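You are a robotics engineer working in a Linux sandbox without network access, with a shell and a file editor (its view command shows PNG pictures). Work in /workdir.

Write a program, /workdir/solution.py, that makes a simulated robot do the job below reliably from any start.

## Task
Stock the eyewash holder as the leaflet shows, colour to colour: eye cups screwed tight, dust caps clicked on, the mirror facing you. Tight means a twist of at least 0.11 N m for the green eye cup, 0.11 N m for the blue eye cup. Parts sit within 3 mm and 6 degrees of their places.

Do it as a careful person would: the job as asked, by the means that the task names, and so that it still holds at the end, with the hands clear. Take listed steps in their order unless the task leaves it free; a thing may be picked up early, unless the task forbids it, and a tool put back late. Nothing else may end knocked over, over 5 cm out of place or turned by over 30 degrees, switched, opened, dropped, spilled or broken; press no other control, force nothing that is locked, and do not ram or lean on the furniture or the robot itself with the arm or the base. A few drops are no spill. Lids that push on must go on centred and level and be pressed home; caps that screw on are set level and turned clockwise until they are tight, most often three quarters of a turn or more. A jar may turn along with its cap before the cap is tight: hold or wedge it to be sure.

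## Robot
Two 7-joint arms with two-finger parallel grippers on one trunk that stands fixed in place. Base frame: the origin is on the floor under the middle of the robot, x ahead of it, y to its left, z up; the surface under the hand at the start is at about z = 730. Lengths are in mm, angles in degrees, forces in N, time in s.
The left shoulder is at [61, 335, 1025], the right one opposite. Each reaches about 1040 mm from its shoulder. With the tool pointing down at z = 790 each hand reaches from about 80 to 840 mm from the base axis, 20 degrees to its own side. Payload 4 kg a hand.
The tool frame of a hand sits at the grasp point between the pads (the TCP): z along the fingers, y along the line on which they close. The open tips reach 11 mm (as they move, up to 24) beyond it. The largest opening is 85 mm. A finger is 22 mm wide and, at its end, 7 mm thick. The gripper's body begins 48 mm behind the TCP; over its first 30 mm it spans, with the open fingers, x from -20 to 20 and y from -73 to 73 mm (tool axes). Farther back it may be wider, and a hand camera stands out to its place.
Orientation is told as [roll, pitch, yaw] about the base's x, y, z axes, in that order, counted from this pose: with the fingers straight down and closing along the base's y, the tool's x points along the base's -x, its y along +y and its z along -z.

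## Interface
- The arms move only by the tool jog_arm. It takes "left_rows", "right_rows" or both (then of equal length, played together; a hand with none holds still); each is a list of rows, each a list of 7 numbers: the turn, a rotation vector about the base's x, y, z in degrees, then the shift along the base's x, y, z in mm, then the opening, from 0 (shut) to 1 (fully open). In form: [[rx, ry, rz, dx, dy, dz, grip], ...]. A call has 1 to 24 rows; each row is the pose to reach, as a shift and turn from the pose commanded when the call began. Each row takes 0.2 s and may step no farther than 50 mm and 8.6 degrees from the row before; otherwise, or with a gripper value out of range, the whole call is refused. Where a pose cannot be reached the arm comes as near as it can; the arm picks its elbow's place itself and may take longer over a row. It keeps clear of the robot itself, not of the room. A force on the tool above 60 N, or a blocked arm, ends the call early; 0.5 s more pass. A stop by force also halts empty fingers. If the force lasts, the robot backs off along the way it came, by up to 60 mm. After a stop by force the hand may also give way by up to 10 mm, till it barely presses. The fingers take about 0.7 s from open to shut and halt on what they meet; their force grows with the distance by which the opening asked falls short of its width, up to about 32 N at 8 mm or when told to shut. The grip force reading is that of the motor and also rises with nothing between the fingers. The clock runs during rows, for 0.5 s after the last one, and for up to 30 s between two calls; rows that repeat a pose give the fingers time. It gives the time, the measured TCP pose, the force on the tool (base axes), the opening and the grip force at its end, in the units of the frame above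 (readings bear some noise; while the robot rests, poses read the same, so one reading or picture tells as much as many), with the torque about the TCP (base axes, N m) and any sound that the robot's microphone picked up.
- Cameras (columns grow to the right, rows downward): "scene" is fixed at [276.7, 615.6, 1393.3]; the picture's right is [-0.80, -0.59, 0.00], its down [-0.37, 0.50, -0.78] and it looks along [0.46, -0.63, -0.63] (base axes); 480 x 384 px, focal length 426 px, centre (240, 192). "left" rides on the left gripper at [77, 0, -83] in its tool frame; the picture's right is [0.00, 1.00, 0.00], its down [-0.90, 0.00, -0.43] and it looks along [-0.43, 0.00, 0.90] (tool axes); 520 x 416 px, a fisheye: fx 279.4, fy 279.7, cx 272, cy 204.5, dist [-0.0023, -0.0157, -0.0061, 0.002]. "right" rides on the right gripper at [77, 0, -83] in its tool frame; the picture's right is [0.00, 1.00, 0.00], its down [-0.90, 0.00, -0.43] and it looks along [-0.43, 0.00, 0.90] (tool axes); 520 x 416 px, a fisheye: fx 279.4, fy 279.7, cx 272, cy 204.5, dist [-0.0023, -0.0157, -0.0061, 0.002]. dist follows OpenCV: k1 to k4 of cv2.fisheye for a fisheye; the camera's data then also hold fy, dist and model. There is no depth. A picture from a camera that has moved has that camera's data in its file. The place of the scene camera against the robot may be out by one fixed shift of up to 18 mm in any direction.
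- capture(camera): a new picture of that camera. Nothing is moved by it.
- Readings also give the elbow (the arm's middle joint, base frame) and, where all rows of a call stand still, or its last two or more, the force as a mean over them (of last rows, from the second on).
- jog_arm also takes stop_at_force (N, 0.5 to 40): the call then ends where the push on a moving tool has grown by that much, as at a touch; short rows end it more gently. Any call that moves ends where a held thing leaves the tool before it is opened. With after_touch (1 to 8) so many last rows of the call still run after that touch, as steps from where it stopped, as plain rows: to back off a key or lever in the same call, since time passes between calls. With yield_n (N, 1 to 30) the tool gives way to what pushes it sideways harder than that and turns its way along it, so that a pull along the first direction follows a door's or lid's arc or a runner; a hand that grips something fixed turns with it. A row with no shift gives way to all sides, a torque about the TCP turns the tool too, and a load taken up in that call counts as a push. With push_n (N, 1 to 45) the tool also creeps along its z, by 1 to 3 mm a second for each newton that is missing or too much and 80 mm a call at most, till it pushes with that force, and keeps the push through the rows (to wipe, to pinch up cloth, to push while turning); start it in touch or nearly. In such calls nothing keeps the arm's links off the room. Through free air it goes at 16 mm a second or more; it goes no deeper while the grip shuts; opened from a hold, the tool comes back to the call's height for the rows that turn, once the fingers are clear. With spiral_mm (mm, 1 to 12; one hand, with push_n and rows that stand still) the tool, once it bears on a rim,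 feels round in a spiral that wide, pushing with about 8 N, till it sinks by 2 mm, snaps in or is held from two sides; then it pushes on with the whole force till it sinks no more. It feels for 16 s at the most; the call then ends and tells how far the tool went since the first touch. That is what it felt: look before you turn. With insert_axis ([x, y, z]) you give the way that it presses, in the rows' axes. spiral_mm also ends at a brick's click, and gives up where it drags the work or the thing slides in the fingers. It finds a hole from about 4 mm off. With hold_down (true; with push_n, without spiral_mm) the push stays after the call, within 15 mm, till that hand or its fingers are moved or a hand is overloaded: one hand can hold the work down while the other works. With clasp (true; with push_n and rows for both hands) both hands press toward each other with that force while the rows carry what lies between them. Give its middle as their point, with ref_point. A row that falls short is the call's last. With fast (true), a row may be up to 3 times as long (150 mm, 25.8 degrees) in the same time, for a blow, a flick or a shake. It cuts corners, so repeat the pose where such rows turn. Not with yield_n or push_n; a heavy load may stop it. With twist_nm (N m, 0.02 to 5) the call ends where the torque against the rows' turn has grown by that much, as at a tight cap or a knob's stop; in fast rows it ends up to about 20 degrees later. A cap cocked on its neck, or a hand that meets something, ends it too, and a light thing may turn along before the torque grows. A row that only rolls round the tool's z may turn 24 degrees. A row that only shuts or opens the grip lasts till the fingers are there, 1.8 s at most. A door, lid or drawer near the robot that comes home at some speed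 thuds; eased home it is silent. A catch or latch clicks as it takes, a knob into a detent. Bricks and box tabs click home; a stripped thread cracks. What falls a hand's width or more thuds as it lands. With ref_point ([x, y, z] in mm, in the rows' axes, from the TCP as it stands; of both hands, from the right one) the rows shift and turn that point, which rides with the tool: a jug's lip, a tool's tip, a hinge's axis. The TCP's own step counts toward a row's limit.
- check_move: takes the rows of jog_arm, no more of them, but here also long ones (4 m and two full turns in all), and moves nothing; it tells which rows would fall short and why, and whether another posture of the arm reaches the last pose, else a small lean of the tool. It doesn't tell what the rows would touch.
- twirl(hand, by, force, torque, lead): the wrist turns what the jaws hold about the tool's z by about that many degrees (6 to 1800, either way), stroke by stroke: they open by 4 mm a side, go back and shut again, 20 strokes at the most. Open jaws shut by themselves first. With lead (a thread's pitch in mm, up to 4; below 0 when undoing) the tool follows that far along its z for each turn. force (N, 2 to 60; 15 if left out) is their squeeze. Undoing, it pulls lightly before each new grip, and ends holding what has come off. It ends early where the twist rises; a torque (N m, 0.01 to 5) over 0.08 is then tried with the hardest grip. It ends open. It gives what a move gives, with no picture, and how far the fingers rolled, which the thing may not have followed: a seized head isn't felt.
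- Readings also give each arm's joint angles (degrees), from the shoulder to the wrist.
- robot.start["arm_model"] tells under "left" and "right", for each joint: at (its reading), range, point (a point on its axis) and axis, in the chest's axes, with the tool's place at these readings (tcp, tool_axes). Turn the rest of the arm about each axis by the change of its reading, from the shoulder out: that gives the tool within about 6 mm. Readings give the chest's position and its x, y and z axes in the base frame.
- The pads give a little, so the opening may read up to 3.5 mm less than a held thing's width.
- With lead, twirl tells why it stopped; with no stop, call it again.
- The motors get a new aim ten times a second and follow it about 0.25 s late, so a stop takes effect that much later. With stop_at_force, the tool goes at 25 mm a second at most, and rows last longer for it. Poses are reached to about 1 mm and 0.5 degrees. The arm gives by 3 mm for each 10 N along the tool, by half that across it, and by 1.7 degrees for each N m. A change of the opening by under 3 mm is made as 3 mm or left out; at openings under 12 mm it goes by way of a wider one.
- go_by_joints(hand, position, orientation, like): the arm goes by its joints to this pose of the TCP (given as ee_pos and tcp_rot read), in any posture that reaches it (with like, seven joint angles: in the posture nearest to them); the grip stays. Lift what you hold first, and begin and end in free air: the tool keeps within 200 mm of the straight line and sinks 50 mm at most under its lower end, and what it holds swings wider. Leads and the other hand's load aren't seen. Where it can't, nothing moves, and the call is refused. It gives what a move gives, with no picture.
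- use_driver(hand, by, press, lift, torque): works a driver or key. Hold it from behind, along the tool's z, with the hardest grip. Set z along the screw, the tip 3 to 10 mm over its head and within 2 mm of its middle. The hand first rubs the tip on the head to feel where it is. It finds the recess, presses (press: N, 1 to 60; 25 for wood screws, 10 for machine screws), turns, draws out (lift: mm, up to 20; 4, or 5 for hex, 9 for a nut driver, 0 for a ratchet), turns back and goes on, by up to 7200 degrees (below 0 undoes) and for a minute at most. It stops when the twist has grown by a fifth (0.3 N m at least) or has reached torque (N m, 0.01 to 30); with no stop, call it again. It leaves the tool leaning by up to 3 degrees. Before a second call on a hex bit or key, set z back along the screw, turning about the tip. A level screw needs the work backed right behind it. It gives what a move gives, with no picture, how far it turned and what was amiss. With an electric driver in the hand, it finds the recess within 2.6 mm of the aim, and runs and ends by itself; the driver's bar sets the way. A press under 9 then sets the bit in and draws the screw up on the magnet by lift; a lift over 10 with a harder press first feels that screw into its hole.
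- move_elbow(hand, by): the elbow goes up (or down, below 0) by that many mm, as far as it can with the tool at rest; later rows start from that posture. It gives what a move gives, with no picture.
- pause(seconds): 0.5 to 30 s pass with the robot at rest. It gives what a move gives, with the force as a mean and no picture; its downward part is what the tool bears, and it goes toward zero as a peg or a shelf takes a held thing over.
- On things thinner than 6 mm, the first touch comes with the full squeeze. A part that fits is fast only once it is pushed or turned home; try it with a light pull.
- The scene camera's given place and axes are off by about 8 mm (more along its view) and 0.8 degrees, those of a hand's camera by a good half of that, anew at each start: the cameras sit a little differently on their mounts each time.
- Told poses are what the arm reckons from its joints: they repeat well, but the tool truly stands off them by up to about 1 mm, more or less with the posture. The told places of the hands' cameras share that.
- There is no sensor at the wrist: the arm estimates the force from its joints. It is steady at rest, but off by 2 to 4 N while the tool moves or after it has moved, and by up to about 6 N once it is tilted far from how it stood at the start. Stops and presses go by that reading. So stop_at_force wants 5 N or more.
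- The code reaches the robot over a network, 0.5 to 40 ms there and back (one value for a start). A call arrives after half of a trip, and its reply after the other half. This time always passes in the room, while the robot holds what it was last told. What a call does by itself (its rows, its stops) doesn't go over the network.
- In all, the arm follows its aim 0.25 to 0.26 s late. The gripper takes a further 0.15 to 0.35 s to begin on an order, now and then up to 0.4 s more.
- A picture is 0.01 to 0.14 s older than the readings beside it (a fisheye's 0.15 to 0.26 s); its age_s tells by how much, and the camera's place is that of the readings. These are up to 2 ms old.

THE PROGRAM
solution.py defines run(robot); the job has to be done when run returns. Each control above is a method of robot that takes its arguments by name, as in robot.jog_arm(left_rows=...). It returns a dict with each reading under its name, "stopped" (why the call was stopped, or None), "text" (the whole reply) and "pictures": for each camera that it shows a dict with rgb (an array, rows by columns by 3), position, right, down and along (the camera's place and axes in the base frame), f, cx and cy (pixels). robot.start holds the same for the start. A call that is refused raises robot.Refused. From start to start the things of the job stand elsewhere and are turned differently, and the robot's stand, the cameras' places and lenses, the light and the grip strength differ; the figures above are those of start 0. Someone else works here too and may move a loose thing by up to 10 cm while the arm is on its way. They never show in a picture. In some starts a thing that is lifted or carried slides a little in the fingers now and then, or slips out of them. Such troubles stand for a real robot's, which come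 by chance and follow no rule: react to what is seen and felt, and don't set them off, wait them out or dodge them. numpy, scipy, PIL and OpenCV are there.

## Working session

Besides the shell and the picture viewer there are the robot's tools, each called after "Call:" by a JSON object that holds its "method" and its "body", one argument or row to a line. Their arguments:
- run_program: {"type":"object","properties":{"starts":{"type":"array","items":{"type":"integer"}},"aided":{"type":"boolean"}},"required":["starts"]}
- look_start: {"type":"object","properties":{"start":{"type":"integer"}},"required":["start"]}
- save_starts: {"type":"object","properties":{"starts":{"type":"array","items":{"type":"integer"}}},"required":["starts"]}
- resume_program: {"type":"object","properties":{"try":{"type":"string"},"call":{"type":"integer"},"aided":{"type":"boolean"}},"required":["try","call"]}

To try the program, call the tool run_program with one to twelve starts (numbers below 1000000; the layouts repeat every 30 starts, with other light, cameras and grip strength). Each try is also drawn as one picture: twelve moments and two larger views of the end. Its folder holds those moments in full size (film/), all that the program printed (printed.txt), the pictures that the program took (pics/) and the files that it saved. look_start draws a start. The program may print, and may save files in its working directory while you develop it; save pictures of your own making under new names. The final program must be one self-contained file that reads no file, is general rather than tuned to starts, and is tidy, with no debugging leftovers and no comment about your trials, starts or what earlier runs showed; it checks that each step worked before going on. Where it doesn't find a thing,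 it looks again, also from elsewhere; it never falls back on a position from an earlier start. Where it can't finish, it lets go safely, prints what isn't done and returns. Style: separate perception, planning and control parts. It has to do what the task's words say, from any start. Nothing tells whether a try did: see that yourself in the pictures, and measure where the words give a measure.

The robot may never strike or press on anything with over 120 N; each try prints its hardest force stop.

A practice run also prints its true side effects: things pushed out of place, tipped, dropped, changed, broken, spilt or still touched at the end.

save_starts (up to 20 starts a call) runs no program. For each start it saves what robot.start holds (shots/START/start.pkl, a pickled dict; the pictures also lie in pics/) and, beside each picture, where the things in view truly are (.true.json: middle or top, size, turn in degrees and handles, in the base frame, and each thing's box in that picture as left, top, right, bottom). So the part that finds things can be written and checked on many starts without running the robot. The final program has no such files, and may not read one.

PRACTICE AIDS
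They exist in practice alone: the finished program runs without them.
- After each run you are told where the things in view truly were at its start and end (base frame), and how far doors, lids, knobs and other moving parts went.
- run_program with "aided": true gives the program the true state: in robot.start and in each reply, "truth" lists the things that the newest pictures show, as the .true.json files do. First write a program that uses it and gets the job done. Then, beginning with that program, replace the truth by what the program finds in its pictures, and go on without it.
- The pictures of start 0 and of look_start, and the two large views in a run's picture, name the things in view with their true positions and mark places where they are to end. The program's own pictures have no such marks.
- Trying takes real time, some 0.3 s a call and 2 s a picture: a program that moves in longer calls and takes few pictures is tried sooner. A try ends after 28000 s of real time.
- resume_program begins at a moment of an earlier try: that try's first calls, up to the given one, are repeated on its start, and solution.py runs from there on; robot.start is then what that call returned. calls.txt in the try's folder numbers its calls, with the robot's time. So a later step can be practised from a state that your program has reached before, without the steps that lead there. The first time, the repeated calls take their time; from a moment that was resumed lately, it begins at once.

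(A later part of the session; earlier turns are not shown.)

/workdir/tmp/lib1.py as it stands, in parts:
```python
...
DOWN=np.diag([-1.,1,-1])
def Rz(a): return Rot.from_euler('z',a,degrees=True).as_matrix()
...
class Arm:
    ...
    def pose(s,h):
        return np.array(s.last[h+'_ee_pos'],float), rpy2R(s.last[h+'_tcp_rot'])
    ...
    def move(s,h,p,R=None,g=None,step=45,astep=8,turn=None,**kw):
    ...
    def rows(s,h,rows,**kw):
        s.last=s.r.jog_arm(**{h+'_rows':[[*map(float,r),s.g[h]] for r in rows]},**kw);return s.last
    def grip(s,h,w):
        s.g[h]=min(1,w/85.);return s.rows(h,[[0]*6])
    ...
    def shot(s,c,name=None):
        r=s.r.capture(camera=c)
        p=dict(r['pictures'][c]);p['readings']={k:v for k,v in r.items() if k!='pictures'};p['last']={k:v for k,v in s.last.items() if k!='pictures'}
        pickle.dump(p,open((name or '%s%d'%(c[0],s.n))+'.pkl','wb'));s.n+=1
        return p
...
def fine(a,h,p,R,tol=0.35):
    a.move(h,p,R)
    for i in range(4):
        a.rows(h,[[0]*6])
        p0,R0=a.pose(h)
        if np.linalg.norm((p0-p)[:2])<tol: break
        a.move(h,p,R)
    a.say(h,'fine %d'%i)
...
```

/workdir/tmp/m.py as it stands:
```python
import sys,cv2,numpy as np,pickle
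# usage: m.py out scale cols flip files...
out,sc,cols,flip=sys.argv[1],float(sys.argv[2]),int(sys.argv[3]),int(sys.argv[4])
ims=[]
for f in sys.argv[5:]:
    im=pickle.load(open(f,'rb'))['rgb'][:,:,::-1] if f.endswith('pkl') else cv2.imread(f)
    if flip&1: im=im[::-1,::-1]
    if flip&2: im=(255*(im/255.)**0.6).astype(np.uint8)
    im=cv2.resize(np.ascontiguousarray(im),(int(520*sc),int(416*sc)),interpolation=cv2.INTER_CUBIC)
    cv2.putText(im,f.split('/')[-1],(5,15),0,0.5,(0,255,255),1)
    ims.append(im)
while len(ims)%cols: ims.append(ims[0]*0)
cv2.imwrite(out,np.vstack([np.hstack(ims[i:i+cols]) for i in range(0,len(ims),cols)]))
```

Call:
{"method": "resume_program", "body": {
  "try": "runs/011_start259",
  "call": 114
}}

```text
start 259: the program ran to its end; ended at 192 s after 47 calls; force stops 0; side effects: eye green bottle is still touched; eye green cup is still touched; picture: runs/012_start259/film.png
truly, at the start (base frame, mm): eyewash holder middle [590.0, -9.0, 786.0], turned -91.0 degrees; green eyewash bottle middle [845.0, 168.0, 795.0], turned 154.0 degrees; pink pod middle [570.0, 300.0, 775.0], turned -87.0 degrees; pink pod middle [567.0, 350.0, 775.0], turned -87.0 degrees; pink pod middle [620.0, 303.0, 775.0], turned -87.0 degrees; pink pod middle [617.0, 352.0, 775.0], turned -87.0 degrees; eye pad pack middle [676.0, 334.0, 765.0], turned -87.0 degrees; blue eyewash bottle middle [753.0, -325.0, 799.0], turned -1.0 degrees; yellow pod middle [585.0, -311.0, 775.0], turned -92.0 degrees; yellow pod middle [583.0, -361.0, 775.0], turned -92.0 degrees; yellow pod middle [635.0, -313.0, 775.0], turned -92.0 degrees; yellow pod middle [633.0, -363.0, 775.0], turned -92.0 degrees; eye pad pack middle [692.0, -342.0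, 765.0], turned -92.0 degrees; mirror middle [732.0, 342.0, 793.0], turned -87.0 degrees; green eye cup middle [655.0, 234.0, 755.0], turned -87.0 degrees; green dust cap middle [581.0, 234.0, 743.0], turned -87.0 degrees
truly, at the end (base frame, mm): eyewash holder middle [591.0, -9.0, 786.0], turned -91.0 degrees; green eyewash bottle middle [608.0, 102.0, 803.0], turned 149.0 degrees; pink pod middle [570.0, 300.0, 775.0], turned -87.0 degrees; pink pod middle [567.0, 350.0, 775.0], turned -87.0 degrees; pink pod middle [620.0, 303.0, 775.0], turned -87.0 degrees; pink pod middle [617.0, 352.0, 775.0], turned -87.0 degrees; eye pad pack middle [676.0, 334.0, 765.0], turned -87.0 degrees; blue eyewash bottle middle [606.0, -121.0, 803.0], turned -2.0 degrees; yellow pod middle [585.0, -311.0, 775.0], turned -92.0 degrees; yellow pod middle [583.0, -361.0, 775.0], turned -92.0 degrees; yellow pod middle [635.0, -313.0, 775.0], turned -92.0 degrees; yellow pod middle [633.0, -363.0, 775.0], turned -92.0 degrees; eye pad pack middle [692.0, -343.0, 765.0], turned -92.0 degrees; mirror middle [732.0, 342.0, 793.0], turned -87.0 degrees; green eye cup middle [607.0, 101.0, 875.0], turned -91.0 degrees; green dust cap middle [581.0, 234.0, 743.0], turned -87.0 degrees
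, 893.7] -74.0 [1.2, 1.4, 0.6] [-0.2, 0.22, -0.14] 35.6 | [0.7, -57.9, 24.6] [0.4, 4.2, -2.9] [-0.09, -0.42, 0.04] None []
719 172.3 [608.1, 102.4, 893.6] -88.9 [1.1, 1.0, 0.3] [-0.29, 0.22, 0.27] 35.6 | [0.7, -57.8, 24.3] [0.3, 4.5, -3.0] [-0.1, -0.46, -0.16] None []
734 173.7 [607.9, 102.8, 893.6] -103.5 [0.8, 1.2, 0.5] [-0.22, 0.01, 0.19] 34.3 | [0.6, -58.0, 24.0] [-0.4, 4.1, -2.4] [-0.07, -0.29, -0.29] None []
749 175.0 [608.2, 102.8, 893.5] -118.5 [0.7, 1.4, 0.2] [-0.36, 0.16, 0.37] 35.6 | [0.6, -57.9, 23.9] [0.0, 5.0, -2.3] [-0.11, -0.3, -0.33] None []
764 176.3 [608.0, 102.6, 893.5] -133.6 [0.3, -0.4, 0.6] [-0.34, -0.05, 0.36] 34.3 | [0.2, -58.0, 24.8] [-0.6, 3.9, -1.9] [-0.18, -0.37, -0.07] None []
779 177.6 [608.2, 102.5, 893.5] -148.4 [1.4, 0.4, 0.4] [-0.16, 0.07, 0.43] 35.6 | [0.2, -58.0, 24.6] [-1.6, 4.8, -0.7] [-0.31, -0.39, -0.58] None []
794 178.9 [608.3, 102.4, 893.4] -163.8 [1.2, -1.0, 0.6] [-0.23, 0.05, 0.14] 34.3 | [0.0, -57.9, 25.1] [-1.2, 4.7, -0.5] [-0.4, -0.36, -0.33] None []
809 180.3 [607.9, 102.3, 893.3] -178.5 [0.8, -1.4, 0.9] [-0.37, -0.19, 0.16] 35.6 | [-0.1, -57.8, 24.8] [-2.2, 4.9, -1.6] [-0.31, -0.52, -0.24] None []
824 181.6 [607.7, 101.9, 893.3] 166.2 [0.3, 0.0, 1.5] [-0.29, 0.22, 0.23] 34.8 | [0.1, -57.8, 24.9] [-2.0, 3.9, -0.6] [-0.26, -0.33, -0.08] None []
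839 183.0 [607.8, 102.3, 892.9] 151.6 [-1.6, -0.1, 1.4] [-0.53, 0.04, 0.41] 35.6 | [0.2, -57.6, 24.5] [-1.6, 5.7, -2.5] [-0.12, -0.47, -0.44] None []
854 184.3 [607.9, 102.2, 892.7] 136.2 [-0.3, 0.0, 1.7] [-0.32, 0.1, 0.12] 34.8 | [0.4, -57.6, 24.8] [-1.4, 5.8, -2.4] [-0.15, -0.34, -0.28] None []
869 185.6 [607.9, 102.8, 892.6] 121.5 [-0.9, 1.4, 2.0] [-0.15, -0.09, 0.47] 35.6 | [0.5, -57.7, 24.2] [-2.0, 5.2, -2.5] [-0.16, -0.45, -0.51] None []
884 186.9 [607.9, 102.5, 892.6] 106.1 [-0.1, 0.9, 1.2] [-0.18, 0.02, 0.17] 34.3 | [0.6, -57.9, 24.6] [-1.7, 5.3, -2.0] [-0.07, -0.55, -0.2] None []
899 188.2 [608.2, 102.8, 892.5] 91.6 [-0.9, 1.4, 1.4] [-0.18, -0.12, 0.22] 35.6 | [0.6, -57.9, 24.2] [-2.0, 5.0, -1.9] [-0.02, -0.52, -0.4] None []
914 189.5 [608.2, 102.8, 892.5] 76.2 [-0.6, 1.7, 2.7] [-0.22, -0.02, 0.13] 34.8 | [0.7, -57.9, 24.5] [-1.7, 4.6, -1.7] [0.02, -0.5, -0.15] None []
929 190.8 [608.1, 102.8, 892.4] 61.6 [1.6, -0.3, 0.7] [-0.1, 0.19, 0.64] 35.6 | [0.4, -58.0, 24.3] [-2.5, 6.2, -1.9] [-0.16, -0.56, -0.54] None []
944 192.1 [607.9, 102.5, 892.6] 46.1 [0.8, 0.4, 0.6] [-0.46, -0.18, 0.12] 34.8 | [0.2, -58.1, 24.9] [-3.5, 5.6, -2.2] [-0.17, -0.76, -0.38] None []
```

```bash
cd /workdir; cat runs/012_start259/printed.txt; ls runs/012_start259; python tmp/m.py tmp/a.png 0.9 4 2 runs/012_start259/r[0-7].pkl
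```

```text
s 136.2 [608.4, 101.6, 896.5] 65.9 [1.5, -1.2, 2.5] [-0.37, 0.11, -0.04] 34.8 | [0.6, -57.7, 24.7] [-1.2, 5.3, -4.1] [-0.14, -0.53, -0.01] None []
open 141.6 [607.6, 102.9, 895.1] -74.0 [-0.7, 0.7, 0.2] [-0.26, -0.1, 0.16] 45.5 | [0.7, -57.8, 24.6] [-1.2, 4.7, -3.8] [-0.09, -0.56, -0.12] None []
regrip 142.7 [608.0, 102.9, 895.3] -73.9 [0.1, 0.6, 0.1] [-0.33, 0.05, 0.19] 35.6 | [0.7, -57.8, 24.6] [-1.7, 4.8, -3.6] [0.0, -0.6, -0.18] None []
479 144.0 [608.0, 102.8, 895.2] -88.7 [0.9, 1.2, 0.5] [-0.08, -0.04, 0.12] 35.6 | [0.7, -57.9, 24.6] [-2.4, 4.3, -3.3] [0.03, -0.65, -0.22] None []
494 145.3 [608.4, 102.7, 895.0] -104.0 [-0.8, 1.7, 0.8] [-0.25, 0.0, 0.14] 35.6 | [0.8, -57.9, 24.5] [-2.5, 4.4, -2.9] [0.04, -0.61, -0.24] None []
509 146.6 [608.3, 102.8, 894.9] -118.9 [1.9, 1.7, 0.0] [-0.41, 0.15, 0.04] 35.6 | [0.6, -58.0, 24.7] [-3.2, 4.2, -3.3] [-0.04, -0.64, -0.28] None []
524 147.9 [608.9, 102.6, 894.8] -134.1 [1.3, 2.1, 0.1] [-0.69, 0.06, -0.05] 35.6 | [0.7, -57.9, 24.6] [-3.0, 4.6, -3.8] [-0.01, -0.81, -0.27] None []
539 149.3 [608.6, 102.5, 894.7] -149.1 [2.8, 2.0, 1.4] [-0.49, 0.02, -0.09] 35.6 | [0.4, -58.0, 24.8] [-3.3, 5.3, -3.2] [-0.19, -0.71, -0.34] None []
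554 150.6 [608.8, 102.4, 894.5] -164.1 [3.0, 0.3, 1.2] [-0.19, -0.06, -0.05] 35.6 | [0.4, -58.0, 24.9] [-2.6, 5.5, -3.3] [-0.15, -0.65, -0.37] None []
569 151.9 [608.3, 102.7, 894.5] -179.1 [4.1, 0.4, 1.5] [-0.35, 0.38, -0.18] 35.6 | [0.0, -58.1, 25.3] [-2.4, 5.7, -2.4] [-0.19, -0.6, -0.39] None []
584 153.2 [608.4, 102.2, 894.5] 166.0 [3.3, -0.7, 1.4] [-0.02, 0.23, 0.06] 35.6 | [0.0, -58.0, 25.2] [-2.9, 5.3, -2.7] [-0.16, -0.58, -0.29] None []
599 154.6 [608.3, 102.1, 894.4] 151.1 [2.1, -0.5, 0.4] [-0.19, 0.02, -0.02] 35.6 | [-0.1, -58.0, 25.3] [-3.0, 5.1, -2.2] [-0.22, -0.43, -0.16] None []
614 155.9 [608.1, 101.9, 894.2] 135.8 [2.3, -1.2, 1.1] [-0.33, 0.13, 0.3] 35.6 | [-0.1, -58.0, 25.3] [-2.9, 4.8, -2.8] [-0.25, -0.57, -0.26] None []
629 157.3 [608.4, 101.8, 894.1] 121.0 [0.9, -0.5, 0.9] [0.02, -0.09, -0.09] 35.6 | [0.0, -57.8, 25.3] [-2.1, 4.2, -2.0] [-0.24, -0.34, -0.1] None []
644 158.6 [608.2, 102.2, 894.0] 105.8 [0.6, -2.1, 2.2] [-0.25, -0.21, 0.07] 35.6 | [-0.3, -57.8, 25.5] [-1.5, 5.3, -2.8] [-0.22, -0.33, -0.03] None []
659 159.9 [608.2, 101.8, 893.6] 90.8 [0.0, -1.5, 0.2] [-0.43, 0.01, 0.11] 35.6 | [0.1, -57.7, 25.2] [-0.5, 4.7, -2.8] [-0.27, -0.28, 0.03] None []
674 161.2 [607.8, 102.0, 893.5] 76.0 [1.6, -0.2, 0.9] [-0.32, -0.09, -0.03] 35.6 | [0.0, -57.8, 25.2] [-0.7, 4.8, -2.8] [-0.22, -0.39, 0.05] None []
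689 162.5 [607.9, 102.0, 893.3] 61.0 [1.6, -2.5, -0.2] [-0.19, 0.22, -0.04] 35.6 | [0.1, -57.7, 25.1] [-0.3, 4.7, -2.1] [-0.21, -0.24, 0.04] None []
704 163.8 [608.0, 102.2, 893.2] 46.1 [0.0, -2.7, -0.8] [-0.08, 0.03, 0.09] 35.6 | [0.2, -57.6, 24.9] [0.3, 5.0, -2.5] [-0.23, -0.21, -0.04] None []
open 169.4 [608.3, 103.1, 893.9] -73.7 [0.6, 0.8, 0.4] [-0.08, 0.21, -0.02] 46.3 | [0.7, -57.8, 24.6] [1.1, 4.5, -2.8] [-0.06, -0.34, -0.03] None []
regrip 171.0 [607.9, 102.3, 893.7] -74.0 [1.2, 1.4, 0.6] [-0.2, 0.22, -0.14] 35.6 | [0.7, -57.9, 24.6] [0.4, 4.2, -2.9] [-0.09, -0.42, 0.04] None []
719 172.3 [608.1, 102.4, 893.6] -88.9 [1.1, 1.0, 0.3] [-0.29, 0.22, 0.27] 35.6 | [0.7, -57.8, 24.3] [0.3, 4.5, -3.0] [-0.1, -0.46, -0.16] None []
734 173.7 [607.9, 102.8, 893.6] -103.5 [0.8, 1.2, 0.5] [-0.22, 0.01, 0.19] 34.3 | [0.6, -58.0, 24.0] [-0.4, 4.1, -2.4] [-0.07, -0.29, -0.29] None []
749 175.0 [608.2, 102.8, 893.5] -118.5 [0.7, 1.4, 0.2] [-0.36, 0.16, 0.37] 35.6 | [0.6, -57.9, 23.9] [0.0, 5.0, -2.3] [-0.11, -0.3, -0.33] None []
764 176.3 [608.0, 102.6, 893.5] -133.6 [0.3, -0.4, 0.6] [-0.34, -0.05, 0.36] 34.3 | [0.2, -58.0, 24.8] [-0.6, 3.9, -1.9] [-0.18, -0.37, -0.07] None []
779 177.6 [608.2, 102.5, 893.5] -148.4 [1.4, 0.4, 0.4] [-0.16, 0.07, 0.43] 35.6 | [0.2, -58.0, 24.6] [-1.6, 4.8, -0.7] [-0.31, -0.39, -0.58] None []
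794 178.9 [608.3, 102.4, 893.4] -163.8 [1.2, -1.0, 0.6] [-0.23, 0.05, 0.14] 34.3 | [0.0, -57.9, 25.1] [-1.2, 4.7, -0.5] [-0.4, -0.36, -0.33] None []
809 180.3 [607.9, 102.3, 893.3] -178.5 [0.8, -1.4, 0.9] [-0.37, -0.19, 0.16] 35.6 | [-0.1, -57.8, 24.8] [-2.2, 4.9, -1.6] [-0.31, -0.52, -0.24] None []
824 181.6 [607.7, 101.9, 893.3] 166.2 [0.3, 0.0, 1.5] [-0.29, 0.22, 0.23] 34.8 | [0.1, -57.8, 24.9] [-2.0, 3.9, -0.6] [-0.26, -0.33, -0.08] None []
839 183.0 [607.8, 102.3, 892.9] 151.6 [-1.6, -0.1, 1.4] [-0.53, 0.04, 0.41] 35.6 | [0.2, -57.6, 24.5] [-1.6, 5.7, -2.5] [-0.12, -0.47, -0.44] None []
854 184.3 [607.9, 102.2, 892.7] 136.2 [-0.3, 0.0, 1.7] [-0.32, 0.1, 0.12] 34.8 | [0.4, -57.6, 24.8] [-1.4, 5.8, -2.4] [-0.15, -0.34, -0.28] None []
869 185.6 [607.9, 102.8, 892.6] 121.5 [-0.9, 1.4, 2.0] [-0.15, -0.09, 0.47] 35.6 | [0.5, -57.7, 24.2] [-2.0, 5.2, -2.5] [-0.16, -0.45, -0.51] None []
884 186.9 [607.9, 102.5, 892.6] 106.1 [-0.1, 0.9, 1.2] [-0.18, 0.02, 0.17] 34.3 | [0.6, -57.9, 24.6] [-1.7, 5.3, -2.0] [-0.07, -0.55, -0.2] None []
899 188.2 [608.2, 102.8, 892.5] 91.6 [-0.9, 1.4, 1.4] [-0.18, -0.12, 0.22] 35.6 | [0.6, -57.9, 24.2] [-2.0, 5.0, -1.9] [-0.02, -0.52, -0.4] None []
914 189.5 [608.2, 102.8, 892.5] 76.2 [-0.6, 1.7, 2.7] [-0.22, -0.02, 0.13] 34.8 | [0.7, -57.9, 24.5] [-1.7, 4.6, -1.7] [0.02, -0.5, -0.15] None []
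929 190.8 [608.1, 102.8, 892.4] 61.6 [1.6, -0.3, 0.7] [-0.1, 0.19, 0.64] 35.6 | [0.4, -58.0, 24.3] [-2.5, 6.2, -1.9] [-0.16, -0.56, -0.54] None []
944 192.1 [607.9, 102.5, 892.6] 46.1 [0.8, 0.4, 0.6] [-0.46, -0.18, 0.12] 34.8 | [0.2, -58.1, 24.9] [-3.5, 5.6, -2.2] [-0.17, -0.76, -0.38] None []
calls.txt
film
film.png
pics
printed.txt
r0.pkl
r1.pkl
r2.pkl
r3.pkl
r4.pkl
r5.pkl
r6.pkl
r7.pkl
solution.py
```

View /workdir/tmp/a.png

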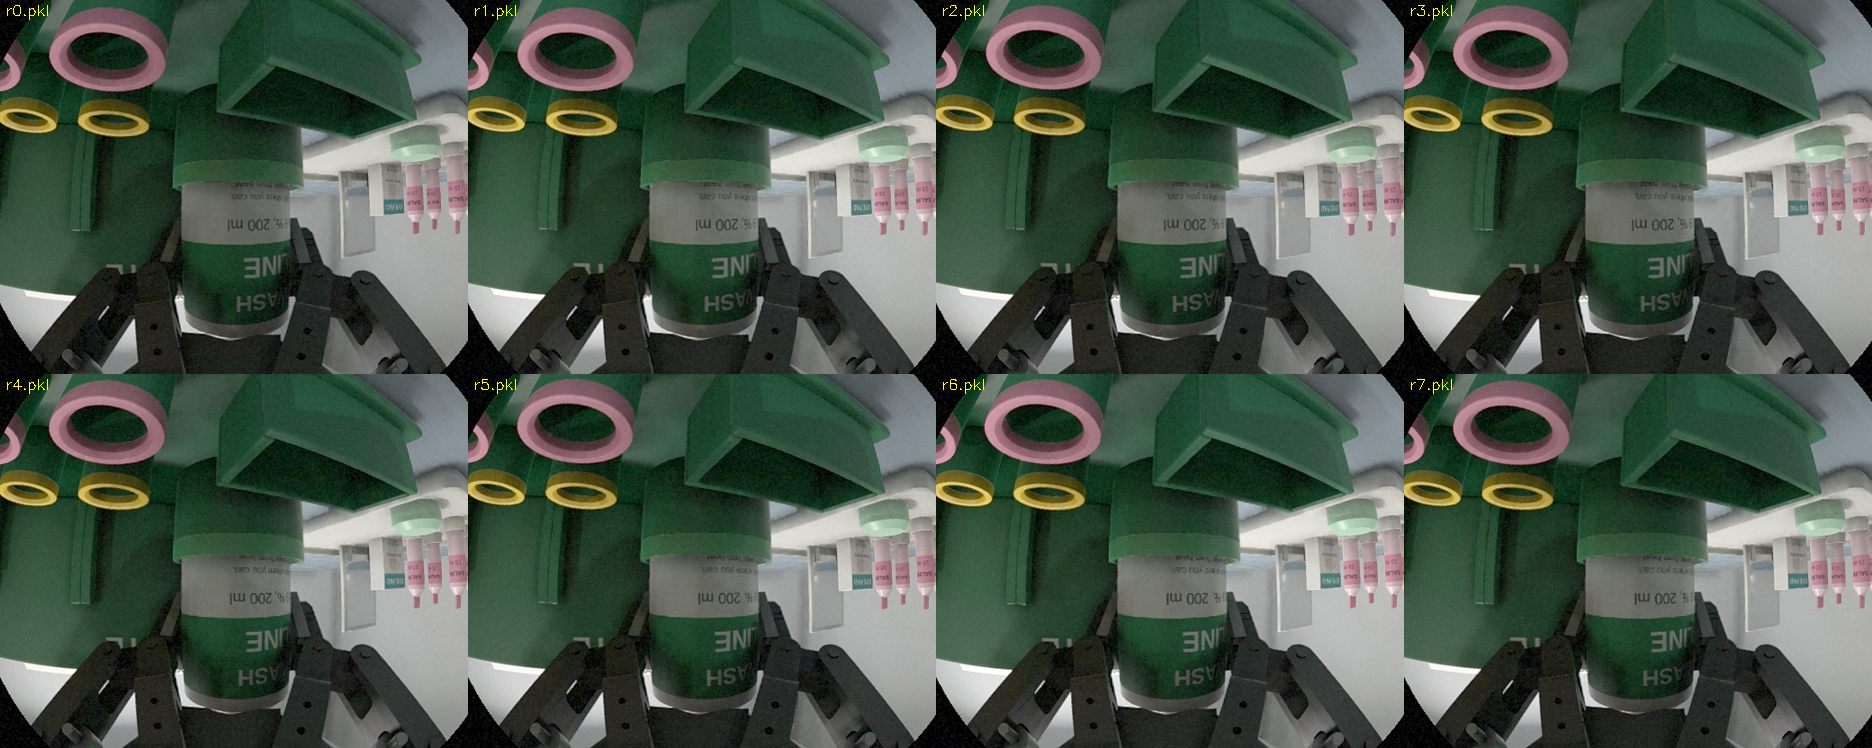

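```bash
cd /workdir; sed -n 66,84p runs/011_start259/calls.txt; cat tmp/lib1.py > solution.py; cat >> solution.py <<'EOF'
def run(robot):
    a=Arm(robot);h='left';a.g[h]=0;o='right';a.g[o]=0
    a.rows(h,[[0]*6])
    def show(tag):
        r=a.last;print(tag,r['time'],r['left_ee_pos'],r['left_tcp_rot'][2],r['left_force'],r['left_wrist_torque'],r['left_grip_width'],'|',r['right_tcp_rot'],r['right_force'],r['right_wrist_torque'],r['stopped'],[l for l in r['text'].split('\n') if not l.startswith(('left','right','chest','time'))])
    show('s')
    for k in range(3):
        t=time.time()
        a.last=robot.twirl(hand=h,by=900 if k==0 else 90,force=20,torque=0.2,lead=3);show('tw');print(time.time()-t,{k:v for k,v in a.last.items() if not k.startswith(('left','right','chest','text','pict'))})
        a.shot(o)
EOF
```

```text
66 71.0 s capture
67 72.0 s jog_arm
68 72.9 s jog_arm
69 73.8 s jog_arm
70 75.0 s jog_arm
71 76.3 s jog_arm
72 78.2 s jog_arm
73 81.3 s jog_arm
74 82.2 s jog_arm
75 84.0 s jog_arm
76 84.0 s capture
77 84.1 s capture
78 84.1 s capture
79 86.6 s jog_arm
80 87.5 s jog_arm
81 91.5 s jog_arm
82 93.3 s jog_arm
83 97.8 s jog_arm
84 99.0 s jog_arm
```

Call:
{"method": "resume_program", "body": {
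  "try": "runs/011_start259",
  "call": 78
}}

```text
start 259: the program ran to its end; ended at 179 s after 7 calls; force stops 0; side effects: eye green bottle is still touched; picture: runs/013_start259/film.png
truly, at the start (base frame, mm): eyewash holder middle [590.0, -9.0, 786.0], turned -91.0 degrees; green eyewash bottle middle [845.0, 168.0, 795.0], turned 154.0 degrees; pink pod middle [570.0, 300.0, 775.0], turned -87.0 degrees; pink pod middle [567.0, 350.0, 775.0], turned -87.0 degrees; pink pod middle [620.0, 303.0, 775.0], turned -87.0 degrees; pink pod middle [617.0, 352.0, 775.0], turned -87.0 degrees; eye pad pack middle [676.0, 334.0, 765.0], turned -87.0 degrees; blue eyewash bottle middle [753.0, -325.0, 799.0], turned -1.0 degrees; yellow pod middle [585.0, -311.0, 775.0], turned -92.0 degrees; yellow pod middle [583.0, -361.0, 775.0], turned -92.0 degrees; yellow pod middle [635.0, -313.0, 775.0], turned -92.0 degrees; yellow pod middle [633.0, -363.0, 775.0], turned -92.0 degrees; eye pad pack middle [692.0, -342.0, 765.0], turned -92.0 degrees; mirror middle [732.0, 342.0, 793.0], turned -87.0 degrees; green eye cup middle [655.0, 234.0, 755.0], turned -87.0 degrees; green dust cap middle [581.0, 234.0, 743.0], turned -87.0 degrees
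truly, at the end (base frame, mm): eyewash holder middle [591.0, -9.0, 786.0], turned -91.0 degrees; green eyewash bottle middle [609.0, 102.0, 803.0], turned 150.0 degrees; pink pod middle [570.0, 300.0, 775.0], turned -87.0 degrees; pink pod middle [567.0, 350.0, 775.0], turned -87.0 degrees; pink pod middle [620.0, 303.0, 775.0], turned -87.0 degrees; pink pod middle [617.0, 352.0, 775.0], turned -87.0 degrees; eye pad pack middle [676.0, 334.0, 765.0], turned -87.0 degrees; blue eyewash bottle middle [606.0, -121.0, 803.0], turned -2.0 degrees; yellow pod middle [585.0, -311.0, 775.0], turned -92.0 degrees; yellow pod middle [583.0, -361.0, 775.0], turned -92.0 degrees; yellow pod middle [635.0, -313.0, 775.0], turned -92.0 degrees; yellow pod middle [633.0, -363.0, 775.0], turned -92.0 degrees; eye pad pack middle [692.0, -343.0, 765.0], turned -92.0 degrees; mirror middle [732.0, 342.0, 793.0], turned -87.0 degrees; green eye cup middle [609.0, 101.0, 875.0], turned -89.0 degrees; green dust cap middle [581.0, 234.0, 743.0], turned -87.0 degrees
s 84.8 [608.4, 102.3, 899.8] 90.2 [0.7, -1.3, -0.2] [-0.11, -0.21, 0.02] 35.6 | [0.5, -58.1, 25.3] [-2.4, 4.8, -3.4] [0.0, -0.74, -0.26] None []
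tw 154.2 [609.3, 101.6, 895.1] 145.2 [-0.9, 1.4, 0.9] [-0.22, -0.02, 0.0] 53.3 | [0.5, -58.0, 24.9] [-0.6, 3.9, -3.5] [0.04, -0.44, -0.03] the twist at the wrist rose to the torque asked for ['fingers rolled: 714.0', 'strokes: 7', 'stopped: the twist at the wrist rose to the torque asked for']
91.28698492050171 {'stopped': 'the twist at the wrist rose to the torque asked for', 'time': 154.2, 'fingers rolled': 714.0, 'strokes': 7}
tw 166.7 [609.1, 101.9, 895.3] 138.5 [-1.4, 1.3, 0.8] [-0.16, -0.09, 0.01] 52.8 | [0.4, -58.0, 25.0] [-0.7, 4.1, -2.7] [0.04, -0.35, 0.06] the twist at the wrist rose to the torque asked for ['fingers rolled: 2.0', 'strokes: 2', 'stopped: the twist at the wrist rose to the torque asked for']
17.630714178085327 {'stopped': 'the twist at the wrist rose to the torque asked for', 'time': 166.7, 'fingers rolled': 2.0, 'strokes': 2}
tw 179.4 [608.6, 102.1, 895.7] 134.6 [-0.7, 2.0, -0.3] [-0.34, -0.05, -0.01] 52.0 | [0.3, -58.0, 25.1] [-0.3, 4.9, -3.3] [0.02, -0.45, -0.11] the twist at the wrist rose to the torque asked for ['fingers rolled: 2.0', 'strokes: 2', 'stopped: the twist at the wrist rose to the torque asked for']
16.818621397018433 {'stopped': 'the twist at the wrist rose to the torque asked for', 'time': 179.4, 'fingers rolled': 2.0, 'strokes': 2}
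```

```bash
cd /workdir; cat > tmp/lay.py <<'EOF'
import json,glob,numpy as np
def things(s):
    out=[]
    for c in('scene','left','right'):
        for t in json.load(open(f'shots/{s}/pics/000_{c}.true.json'))['things']:
            if not any(o['name']==t['name'] and o['centre']==t['centre'] for o in out): out.append(t)
    return out
if __name__=='__main__':
  for s in range(30):
    T=things(s);g=lambda n:[t for t in T if t['name']==n]
    m=g('mirror');h=g('eyewash holder')[0]
    line=f"{s:2d} holder {h['centre'][:2]} {h['yaw']:5.0f} "
    if m:
        m=m[0];a=np.radians(m['yaw']);X=np.array([np.cos(a),np.sin(a),0]);best=[]
        for lean in(-20,0,20):
            W=np.r_[m['centre'][:2],840]+334*(np.array([0,0,np.cos(np.radians(lean))])-X*np.sin(np.radians(lean)))
            best.append(round(np.linalg.norm(W-[60,330,1025])))
        line+=f"mirror {m['centre'][:2]} {m['yaw']} {m['tilt']} reach {best}"
    line+=f" G {[t['centre'] for t in g('green eyewash bottle')]} B {[t['centre'] for t in g('blue eyewash bottle')]}"
    print(line)
EOF
python tmp/lay.py
```

```text
 0 holder [633.0, -18.0]   106 mirror [732.0, 350.0] -89.0 2 reach [693, 689, 695] G [[834.0, 162.0, 795.0]] B [[838.0, -145.0, 795.0]]
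 1 holder [594.0, 20.0]    41 mirror [661.0, 404.0] -88.0 2 reach [620, 624, 639] G [[654.0, 308.0, 799.0]] B [[786.0, -222.0, 795.0]]
 2 holder [716.0, 44.0]    19 mirror [713.0, 335.0] -92.0 2 reach [671, 670, 680] G [[852.0, 371.0, 795.0]] B [[806.0, -139.0, 795.0]]
 3 holder [558.0, 47.0]    -1 mirror [617.0, 300.0] -89.0 2 reach [592, 577, 576] G [[627.0, 203.0, 799.0]] B [[710.0, -191.0, 795.0]]
 4 holder [672.0, -47.0]   -15 mirror [756.0, 338.0] -82.0 2 reach [731, 712, 703] G [[831.0, 181.0, 795.0]] B [[729.0, -253.0, 799.0]]
 5 holder [606.0, -18.0]   161 mirror [682.0, 356.0] -90.0 2 reach [641, 640, 651] G [[724.0, 146.0, 795.0]] B [[747.0, -219.0, 795.0]]
 6 holder [666.0, -90.0]  -166 mirror [751.0, 297.0] -101.0 2 reach [697, 708, 729] G [[818.0, 70.0, 795.0]] B [[794.0, -326.0, 795.0]]
 7 holder [592.0, 25.0]  -179 mirror [609.0, 269.0] -99.0 2 reach [574, 572, 584] G [[715.0, 176.0, 795.0]] B [[797.0, -260.0, 795.0]]
 8 holder [633.0, -36.0]    -2 mirror [611.0, 328.0] -91.0 2 reach [576, 571, 579] G [[762.0, 321.0, 795.0]] B [[695.0, -260.0, 795.0]]
 9 holder [633.0, -23.0]    -4 mirror [675.0, 300.0] -96.0 2 reach [633, 634, 645] G [[764.0, 239.0, 795.0]] B [[762.0, -261.0, 795.0]]
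10 holder [657.0, 120.0]    33 mirror [670.0, 448.0] -84.0 2 reach [635, 639, 654] G [[848.0, 409.0, 795.0]] B [[691.0, -242.0, 799.0]]
11 holder [552.0, 27.0]   -42 mirror [629.0, 380.0] -82.0 2 reach [602, 590, 591] G [[648.0, 288.0, 799.0]] B [[637.0, -234.0, 799.0]]
12 holder [578.0, -113.0]    19 mirror [616.0, 248.0] -99.0 2 reach [587, 581, 589] G [[808.0, 209.0, 795.0]] B [[695.0, -425.0, 795.0]]
13 holder [633.0, -43.0]   -10 mirror [663.0, 243.0] -95.0 2 reach [639, 627, 627] G [[752.0, 154.0, 795.0]] B [[768.0, -252.0, 795.0]]
14 holder [683.0, -50.0]   159 mirror [713.0, 291.0] -94.0 2 reach [675, 671, 678] G [[822.0, 252.0, 795.0]] B [[733.0, -354.0, 799.0]]
15 holder [574.0, -11.0]   160 mirror [624.0, 394.0] -95.0 2 reach [571, 587, 615] G [[724.0, 267.0, 795.0]] B [[780.0, -209.0, 795.0]]
16 holder [650.0, -22.0]   -50 mirror [770.0, 349.0] -90.0 2 reach [728, 726, 734] G [[833.0, 236.0, 795.0]] B [[884.0, -324.0, 795.0]]
17 holder [667.0, 60.0]  -158 mirror [668.0, 352.0] -90.0 2 reach [628, 626, 636] G [[779.0, 340.0, 795.0]] B [[763.0, -127.0, 795.0]]
18 holder [673.0, 76.0]  -171 mirror [717.0, 358.0] -85.0 2 reach [685, 674, 675] G [[895.0, 357.0, 795.0]] B [[900.0, -259.0, 795.0]]
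19 holder [590.0, -9.0]   -91 mirror [732.0, 342.0] -87.0 2 reach [698, 688, 690] G [[845.0, 168.0, 795.0]] B [[753.0, -325.0, 799.0]]
20 holder [616.0, -154.0]   -19 mirror [609.0, 232.0] -90.0 2 reach [603, 577, 564] G [[719.0, 73.0, 795.0]] B [[669.0, -376.0, 799.0]]
21 holder [650.0, 33.0]    -4 mirror [764.0, 389.0] -96.0 2 reach [706, 722, 748] G [[779.0, 192.0, 795.0]] B [[894.0, -179.0, 795.0]]
22 holder [682.0, -46.0]    32 mirror [716.0, 295.0] -92.0 2 reach [681, 674, 677] G [[827.0, 276.0, 795.0]] B [[737.0, -392.0, 799.0]]
23 holder [661.0, 57.0]   164 mirror [712.0, 372.0] -93.0 2 reach [663, 670, 688] G [[904.0, 318.0, 795.0]] B [[820.0, -116.0, 795.0]]
24 holder [673.0, -86.0]     7 mirror [726.0, 301.0] -92.0 2 reach [689, 683, 688] G [[889.0, 206.0, 795.0]] B [[777.0, -238.0, 795.0]]
25 holder [598.0, -58.0]  -152 mirror [614.0, 260.0] -95.0 2 reach [589, 578, 580] G [[778.0, 270.0, 795.0]] B [[634.0, -369.0, 799.0]]
26 holder [667.0, -14.0]    -2 mirror [709.0, 339.0] -92.0 2 reach [666, 666, 677] G [[804.0, 319.0, 795.0]] B [[791.0, -143.0, 795.0]]
27 holder [561.0, 0.0]     3 mirror [613.0, 330.0] -83.0 2 reach [592, 573, 566] G [[772.0, 318.0, 795.0]] B [[706.0, -242.0, 795.0]]
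28 holder [735.0, -130.0]   144 mirror [709.0, 187.0] -97.0 2 reach [697, 681, 676] G [[934.0, 180.0, 795.0]] B [[859.0, -423.0, 795.0]]
29 holder [605.0, -77.0]    -6 mirror [681.0, 304.0] -89.0 2 reach [651, 639, 638] G [[776.0, 89.0, 795.0]] B [[714.0, -364.0, 799.0]]
```

```bash
cd /workdir; tail -7 runs/013_start259/calls.txt; cat tmp/lib1.py > solution.py; cat >> solution.py <<'EOF'
def run(robot):
    a=Arm(robot);h='left';a.g[h]=55/85;o='right';a.g[o]=0
    def show(tag):
        r=a.last;print(tag,r['time'],r['left_ee_pos'],r['left_tcp_rot'],r['left_force'],r['left_wrist_torque'],r['left_grip_width'],r['left_grip_force'],r['stopped'],[l for l in r['text'].split('\n') if not l.startswith(('left','right','chest','time'))],{k:v for k,v in r.items() if not k.startswith(('left','right','chest','text','pict','time','stopped'))})
    a.rows(h,[[0]*6])
    a.grip(o,70);p,R=a.pose(o);a.move(o,p-R[:,2]*70);a.move(o,[400,-250,1000],DOWN)
    a.move(h,[609,101,960]);R=Rz(180)@DOWN
    a.move(h,[581,234,880],R,g=58/85);a.rows(h,[[0]*6]);a.shot(h)
    a.move(h,[581,234,800],R);fine(a,h,np.array([581,234,759.]),R);a.shot(h)
    a.grip(h,0);show('cap held');a.shot(h)
    a.move(h,[581,234,940],R);show('lifted');a.shot(h)
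    a.move(h,[609,101,935],R);fine(a,h,np.array([609,101,927.]),R);a.shot(h);show('above')
    for k in range(30):
        a.rows(h,[[0,0,0,0,0,-1.2]]+[[0,0,0,0,0,-1.2]]*2);show('press')
        if a.last['left_force'][2]>45: break
    a.shot(h);a.shot('scene')
    a.move(h,a.pose(h)[0]+[0,0,6]);show('relax')
    a.grip(h,58);a.move(h,[609,101,980]);a.shot(h)
EOF
```

```text
79 84.8 s jog_arm
80 154.2 s twirl
81 154.2 s capture
82 166.7 s twirl
83 166.7 s capture
84 179.4 s twirl
85 179.4 s capture
```

Call:
{"method": "resume_program", "body": {
  "try": "runs/013_start259",
  "call": 81
}}

```text
start 259: the program ran to its end; ended at 223 s after 70 calls; force stops 0; side effects: none; picture: runs/014_start259/film.png
truly, at the start (base frame, mm): eyewash holder middle [590.0, -9.0, 786.0], turned -91.0 degrees; green eyewash bottle middle [845.0, 168.0, 795.0], turned 154.0 degrees; pink pod middle [570.0, 300.0, 775.0], turned -87.0 degrees; pink pod middle [567.0, 350.0, 775.0], turned -87.0 degrees; pink pod middle [620.0, 303.0, 775.0], turned -87.0 degrees; pink pod middle [617.0, 352.0, 775.0], turned -87.0 degrees; eye pad pack middle [676.0, 334.0, 765.0], turned -87.0 degrees; blue eyewash bottle middle [753.0, -325.0, 799.0], turned -1.0 degrees; yellow pod middle [585.0, -311.0, 775.0], turned -92.0 degrees; yellow pod middle [583.0, -361.0, 775.0], turned -92.0 degrees; yellow pod middle [635.0, -313.0, 775.0], turned -92.0 degrees; yellow pod middle [633.0, -363.0, 775.0], turned -92.0 degrees; eye pad pack middle [692.0, -342.0, 765.0], turned -92.0 degrees; mirror middle [732.0, 342.0, 793.0], turned -87.0 degrees; green eye cup middle [655.0, 234.0, 755.0], turned -87.0 degrees; green dust cap middle [581.0, 234.0, 743.0],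 turned -87.0 degrees
truly, at the end (base frame, mm): eyewash holder middle [591.0, -9.0, 786.0], turned -91.0 degrees; green eyewash bottle middle [608.0, 103.0, 803.0], turned 152.0 degrees; pink pod middle [571.0, 307.0, 776.0], turned -87.0 degrees; pink pod middle [567.0, 350.0, 775.0], turned -87.0 degrees; pink pod middle [620.0, 303.0, 775.0], turned -87.0 degrees; pink pod middle [617.0, 352.0, 775.0], turned -87.0 degrees; eye pad pack middle [676.0, 334.0, 765.0], turned -87.0 degrees; blue eyewash bottle middle [606.0, -121.0, 803.0], turned -2.0 degrees; yellow pod middle [585.0, -311.0, 775.0], turned -92.0 degrees; yellow pod middle [583.0, -361.0, 775.0], turned -92.0 degrees; yellow pod middle [635.0, -313.0, 775.0], turned -92.0 degrees; yellow pod middle [633.0, -363.0, 775.0], turned -92.0 degrees; eye pad pack middle [692.0, -343.0, 765.0], turned -92.0 degrees; mirror middle [732.0, 342.0, 793.0], turned -87.0 degrees; green eye cup middle [608.0, 103.0, 875.0], turned -87.0 degrees; green dust cap middle [608.0, 103.0, 897.0], turned -84.0 degrees
, 6.4] [0.02, 0.05, 0.02] 42.1 25.9 None [] {}
press 195.8 [608.8, 101.3, 918.8] [-0.3, 0.0, -179.8] [-3.4, 3.2, 7.9] [0.04, 0.1, 0.03] 42.1 26.0 None [] {}
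press 197.7 [608.7, 100.1, 914.6] [0.0, 0.1, -180.0] [-1.5, 0.6, 0.4] [-0.03, -0.07, 0.07] 42.1 25.5 None [] {}
press 198.8 [608.7, 100.3, 913.5] [0.0, 0.0, -180.0] [-1.2, 0.2, 0.6] [-0.06, 0.06, 0.18] 42.1 25.6 None [] {}
press 200.6 [608.6, 100.6, 912.7] [-0.1, 0.1, -180.0] [-1.4, 0.7, 2.6] [0.01, 0.01, 0.07] 42.1 25.9 None [] {}
press 201.7 [608.6, 100.8, 912.6] [-0.1, 0.1, -180.0] [-1.7, 0.8, 4.2] [0.05, 0.0, 0.08] 42.1 25.6 None [] {}
press 202.8 [608.6, 100.8, 912.5] [-0.1, 0.2, -179.9] [-2.1, 1.3, 6.9] [0.07, 0.01, 0.09] 42.1 25.0 None [] {}
press 204.0 [608.8, 101.1, 912.3] [-0.1, 0.2, -179.9] [-2.4, 1.4, 8.3] [0.05, 0.06, 0.1] 42.1 26.4 None [] {}
press 205.1 [608.8, 100.8, 912.3] [-0.1, 0.3, -179.9] [-2.6, 1.7, 9.7] [0.08, 0.08, 0.09] 42.1 25.7 None [] {}
press 206.2 [608.9, 100.7, 912.5] [-0.1, 0.3, -179.9] [-2.7, 2.0, 11.0] [0.07, 0.11, 0.08] 42.1 25.5 None [] {}
press 207.3 [609.5, 101.2, 912.5] [-0.1, 0.3, -179.9] [-3.5, 2.6, 12.5] [0.02, 0.07, 0.09] 42.1 25.9 None [] {}
press 208.4 [609.6, 101.1, 912.5] [-0.1, 0.4, -179.9] [-3.9, 3.1, 14.0] [0.03, 0.07, 0.09] 42.1 25.4 None [] {}
press 209.5 [609.7, 101.1, 912.4] [-0.1, 0.5, -179.9] [-4.8, 3.6, 16.6] [0.01, 0.07, 0.1] 42.1 25.4 None [] {}
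press 210.6 [610.0, 101.0, 912.3] [0.0, 0.6, -179.9] [-5.1, 3.8, 17.9] [-0.01, 0.07, 0.1] 42.1 25.2 None [] {}
press 211.7 [610.2, 101.0, 911.6] [0.1, 0.7, -179.9] [-4.2, 3.5, 18.4] [-0.14, 0.06, 0.07] 42.1 26.0 None [] {}
press 212.8 [610.3, 101.0, 911.3] [0.1, 0.7, -179.9] [-4.3, 3.4, 18.7] [-0.13, 0.06, 0.06] 42.1 26.0 None [] {}
press 213.9 [610.4, 100.9, 910.3] [0.1, 0.7, -179.9] [-4.1, 3.5, 19.4] [-0.07, 0.04, 0.14] 42.1 26.0 None [] {}
press 215.1 [610.7, 100.8, 909.0] [0.0, 0.8, -179.9] [-3.8, 4.5, 19.9] [-0.05, 0.07, 0.08] 41.6 25.4 None [] {}
press 216.2 [610.6, 100.7, 908.4] [0.0, 0.8, -179.9] [-3.8, 4.6, 20.0] [-0.02, 0.08, 0.05] 41.6 25.5 None [] {}
press 217.3 [610.9, 100.8, 906.3] [0.0, 0.8, -179.9] [-3.0, 4.2, 19.8] [-0.06, 0.04, 0.12] 41.6 24.8 None [] {}
press 218.4 [610.5, 100.3, 905.6] [0.1, 0.8, -179.9] [-2.5, 3.1, 19.5] [-0.17, 0.07, 0.11] 41.6 24.6 None [] {}
press 219.5 [610.9, 100.7, 904.4] [0.1, 0.7, -179.9] [-3.5, 3.7, 19.5] [-0.17, 0.02, 0.07] 41.6 25.1 None [] {}
relax 220.2 [609.7, 100.7, 904.4] [0.0, 0.6, -179.9] [-1.9, 2.5, 11.1] [-0.16, -0.05, 0.14] 41.6 24.2 None [] {}
```

```bash
cd /workdir; cat runs/014_start259/printed.txt | cut -c1-220 | head -24; ls runs/014_start259; python tmp/m.py tmp/a.png 0.9 4 2 runs/014_start259/l[0-5].pkl runs/014_start259/s6.pkl runs/014_start259/l7.pkl
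```

```text
fine 3 171.2 [580.4, 234.6, 759.7] [-0.2, 0.3, -180.0] F [-0.2, 2.2, -0.1] T [-0.47, 0.1, -0.06] w 59.3 0.1 q [12.1, 48.7, 2.9, 89.1, -2.9, 41.9, -8.1] None {}
cap held 173.0 [580.7, 233.6, 759.6] [-0.2, 0.4, -180.0] [-0.1, 2.1, 0.1] [-0.36, 0.07, 0.06] 42.1 25.6 None [] {}
lifted 175.3 [580.8, 234.1, 939.3] [0.0, 0.0, -180.0] [0.4, 0.5, -0.4] [-0.08, 0.28, 0.01] 42.1 25.2 None [] {}
fine 3 183.9 [609.0, 100.5, 927.4] [0.0, 0.1, -180.0] F [-1.4, 0.9, 0.7] T [-0.22, -0.01, -0.03] w 42.1 25.3 q [24.0, 44.2, 3.0, 62.4, -2.1, 73.4, -21.3] None {}
above 183.9 [609.0, 100.5, 927.4] [0.0, 0.1, -180.0] [-1.4, 0.9, 0.7] [-0.22, -0.01, -0.03] 42.1 25.3 None [] {}
press 185.1 [609.2, 100.5, 926.3] [0.0, 0.1, -180.0] [-1.5, 0.6, 0.9] [-0.17, 0.15, -0.06] 42.1 25.4 None [] {}
press 186.2 [608.5, 101.3, 925.5] [0.0, 0.1, -180.0] [-1.0, 0.5, 1.0] [-0.11, 0.03, 0.0] 42.1 25.7 None [] {}
press 187.3 [608.9, 101.2, 923.8] [0.0, 0.1, -180.0] [-1.1, 0.2, 1.0] [-0.09, 0.03, -0.03] 42.1 26.2 None [] {}
press 188.4 [608.7, 101.1, 922.8] [0.0, 0.1, -180.0] [-1.5, 0.3, 1.0] [-0.07, -0.06, -0.13] 42.1 25.8 None [] {}
press 189.5 [609.1, 101.2, 921.5] [0.0, 0.1, -180.0] [-1.8, 0.3, 1.1] [-0.01, -0.08, -0.09] 42.1 26.1 None [] {}
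press 190.6 [608.8, 101.0, 920.6] [0.0, 0.1, -180.0] [-1.7, 0.7, 1.1] [-0.14, -0.08, 0.09] 42.1 24.4 None [] {}
press 192.5 [608.7, 101.3, 919.6] [-0.1, 0.1, -180.0] [-2.0, 1.3, 3.0] [-0.09, -0.03, 0.04] 42.1 25.9 None [] {}
press 193.6 [608.5, 101.4, 919.3] [-0.2, 0.1, -179.9] [-1.8, 2.2, 4.5] [-0.05, -0.04, 0.05] 42.1 25.5 None [] {}
press 194.7 [608.7, 101.3, 919.1] [-0.3, 0.0, -179.9] [-2.9, 2.9, 6.4] [0.02, 0.05, 0.02] 42.1 25.9 None [] {}
press 195.8 [608.8, 101.3, 918.8] [-0.3, 0.0, -179.8] [-3.4, 3.2, 7.9] [0.04, 0.1, 0.03] 42.1 26.0 None [] {}
press 197.7 [608.7, 100.1, 914.6] [0.0, 0.1, -180.0] [-1.5, 0.6, 0.4] [-0.03, -0.07, 0.07] 42.1 25.5 None [] {}
press 198.8 [608.7, 100.3, 913.5] [0.0, 0.0, -180.0] [-1.2, 0.2, 0.6] [-0.06, 0.06, 0.18] 42.1 25.6 None [] {}
press 200.6 [608.6, 100.6, 912.7] [-0.1, 0.1, -180.0] [-1.4, 0.7, 2.6] [0.01, 0.01, 0.07] 42.1 25.9 None [] {}
press 201.7 [608.6, 100.8, 912.6] [-0.1, 0.1, -180.0] [-1.7, 0.8, 4.2] [0.05, 0.0, 0.08] 42.1 25.6 None [] {}
press 202.8 [608.6, 100.8, 912.5] [-0.1, 0.2, -179.9] [-2.1, 1.3, 6.9] [0.07, 0.01, 0.09] 42.1 25.0 None [] {}
press 204.0 [608.8, 101.1, 912.3] [-0.1, 0.2, -179.9] [-2.4, 1.4, 8.3] [0.05, 0.06, 0.1] 42.1 26.4 None [] {}
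press 205.1 [608.8, 100.8, 912.3] [-0.1, 0.3, -179.9] [-2.6, 1.7, 9.7] [0.08, 0.08, 0.09] 42.1 25.7 None [] {}
press 206.2 [608.9, 100.7, 912.5] [-0.1, 0.3, -179.9] [-2.7, 2.0, 11.0] [0.07, 0.11, 0.08] 42.1 25.5 None [] {}
press 207.3 [609.5, 101.2, 912.5] [-0.1, 0.3, -179.9] [-3.5, 2.6, 12.5] [0.02, 0.07, 0.09] 42.1 25.9 None [] {}
calls.txt
film
film.png
l0.pkl
l1.pkl
l2.pkl
l3.pkl
l4.pkl
l5.pkl
l7.pkl
pics
printed.txt
s6.pkl
solution.py
```

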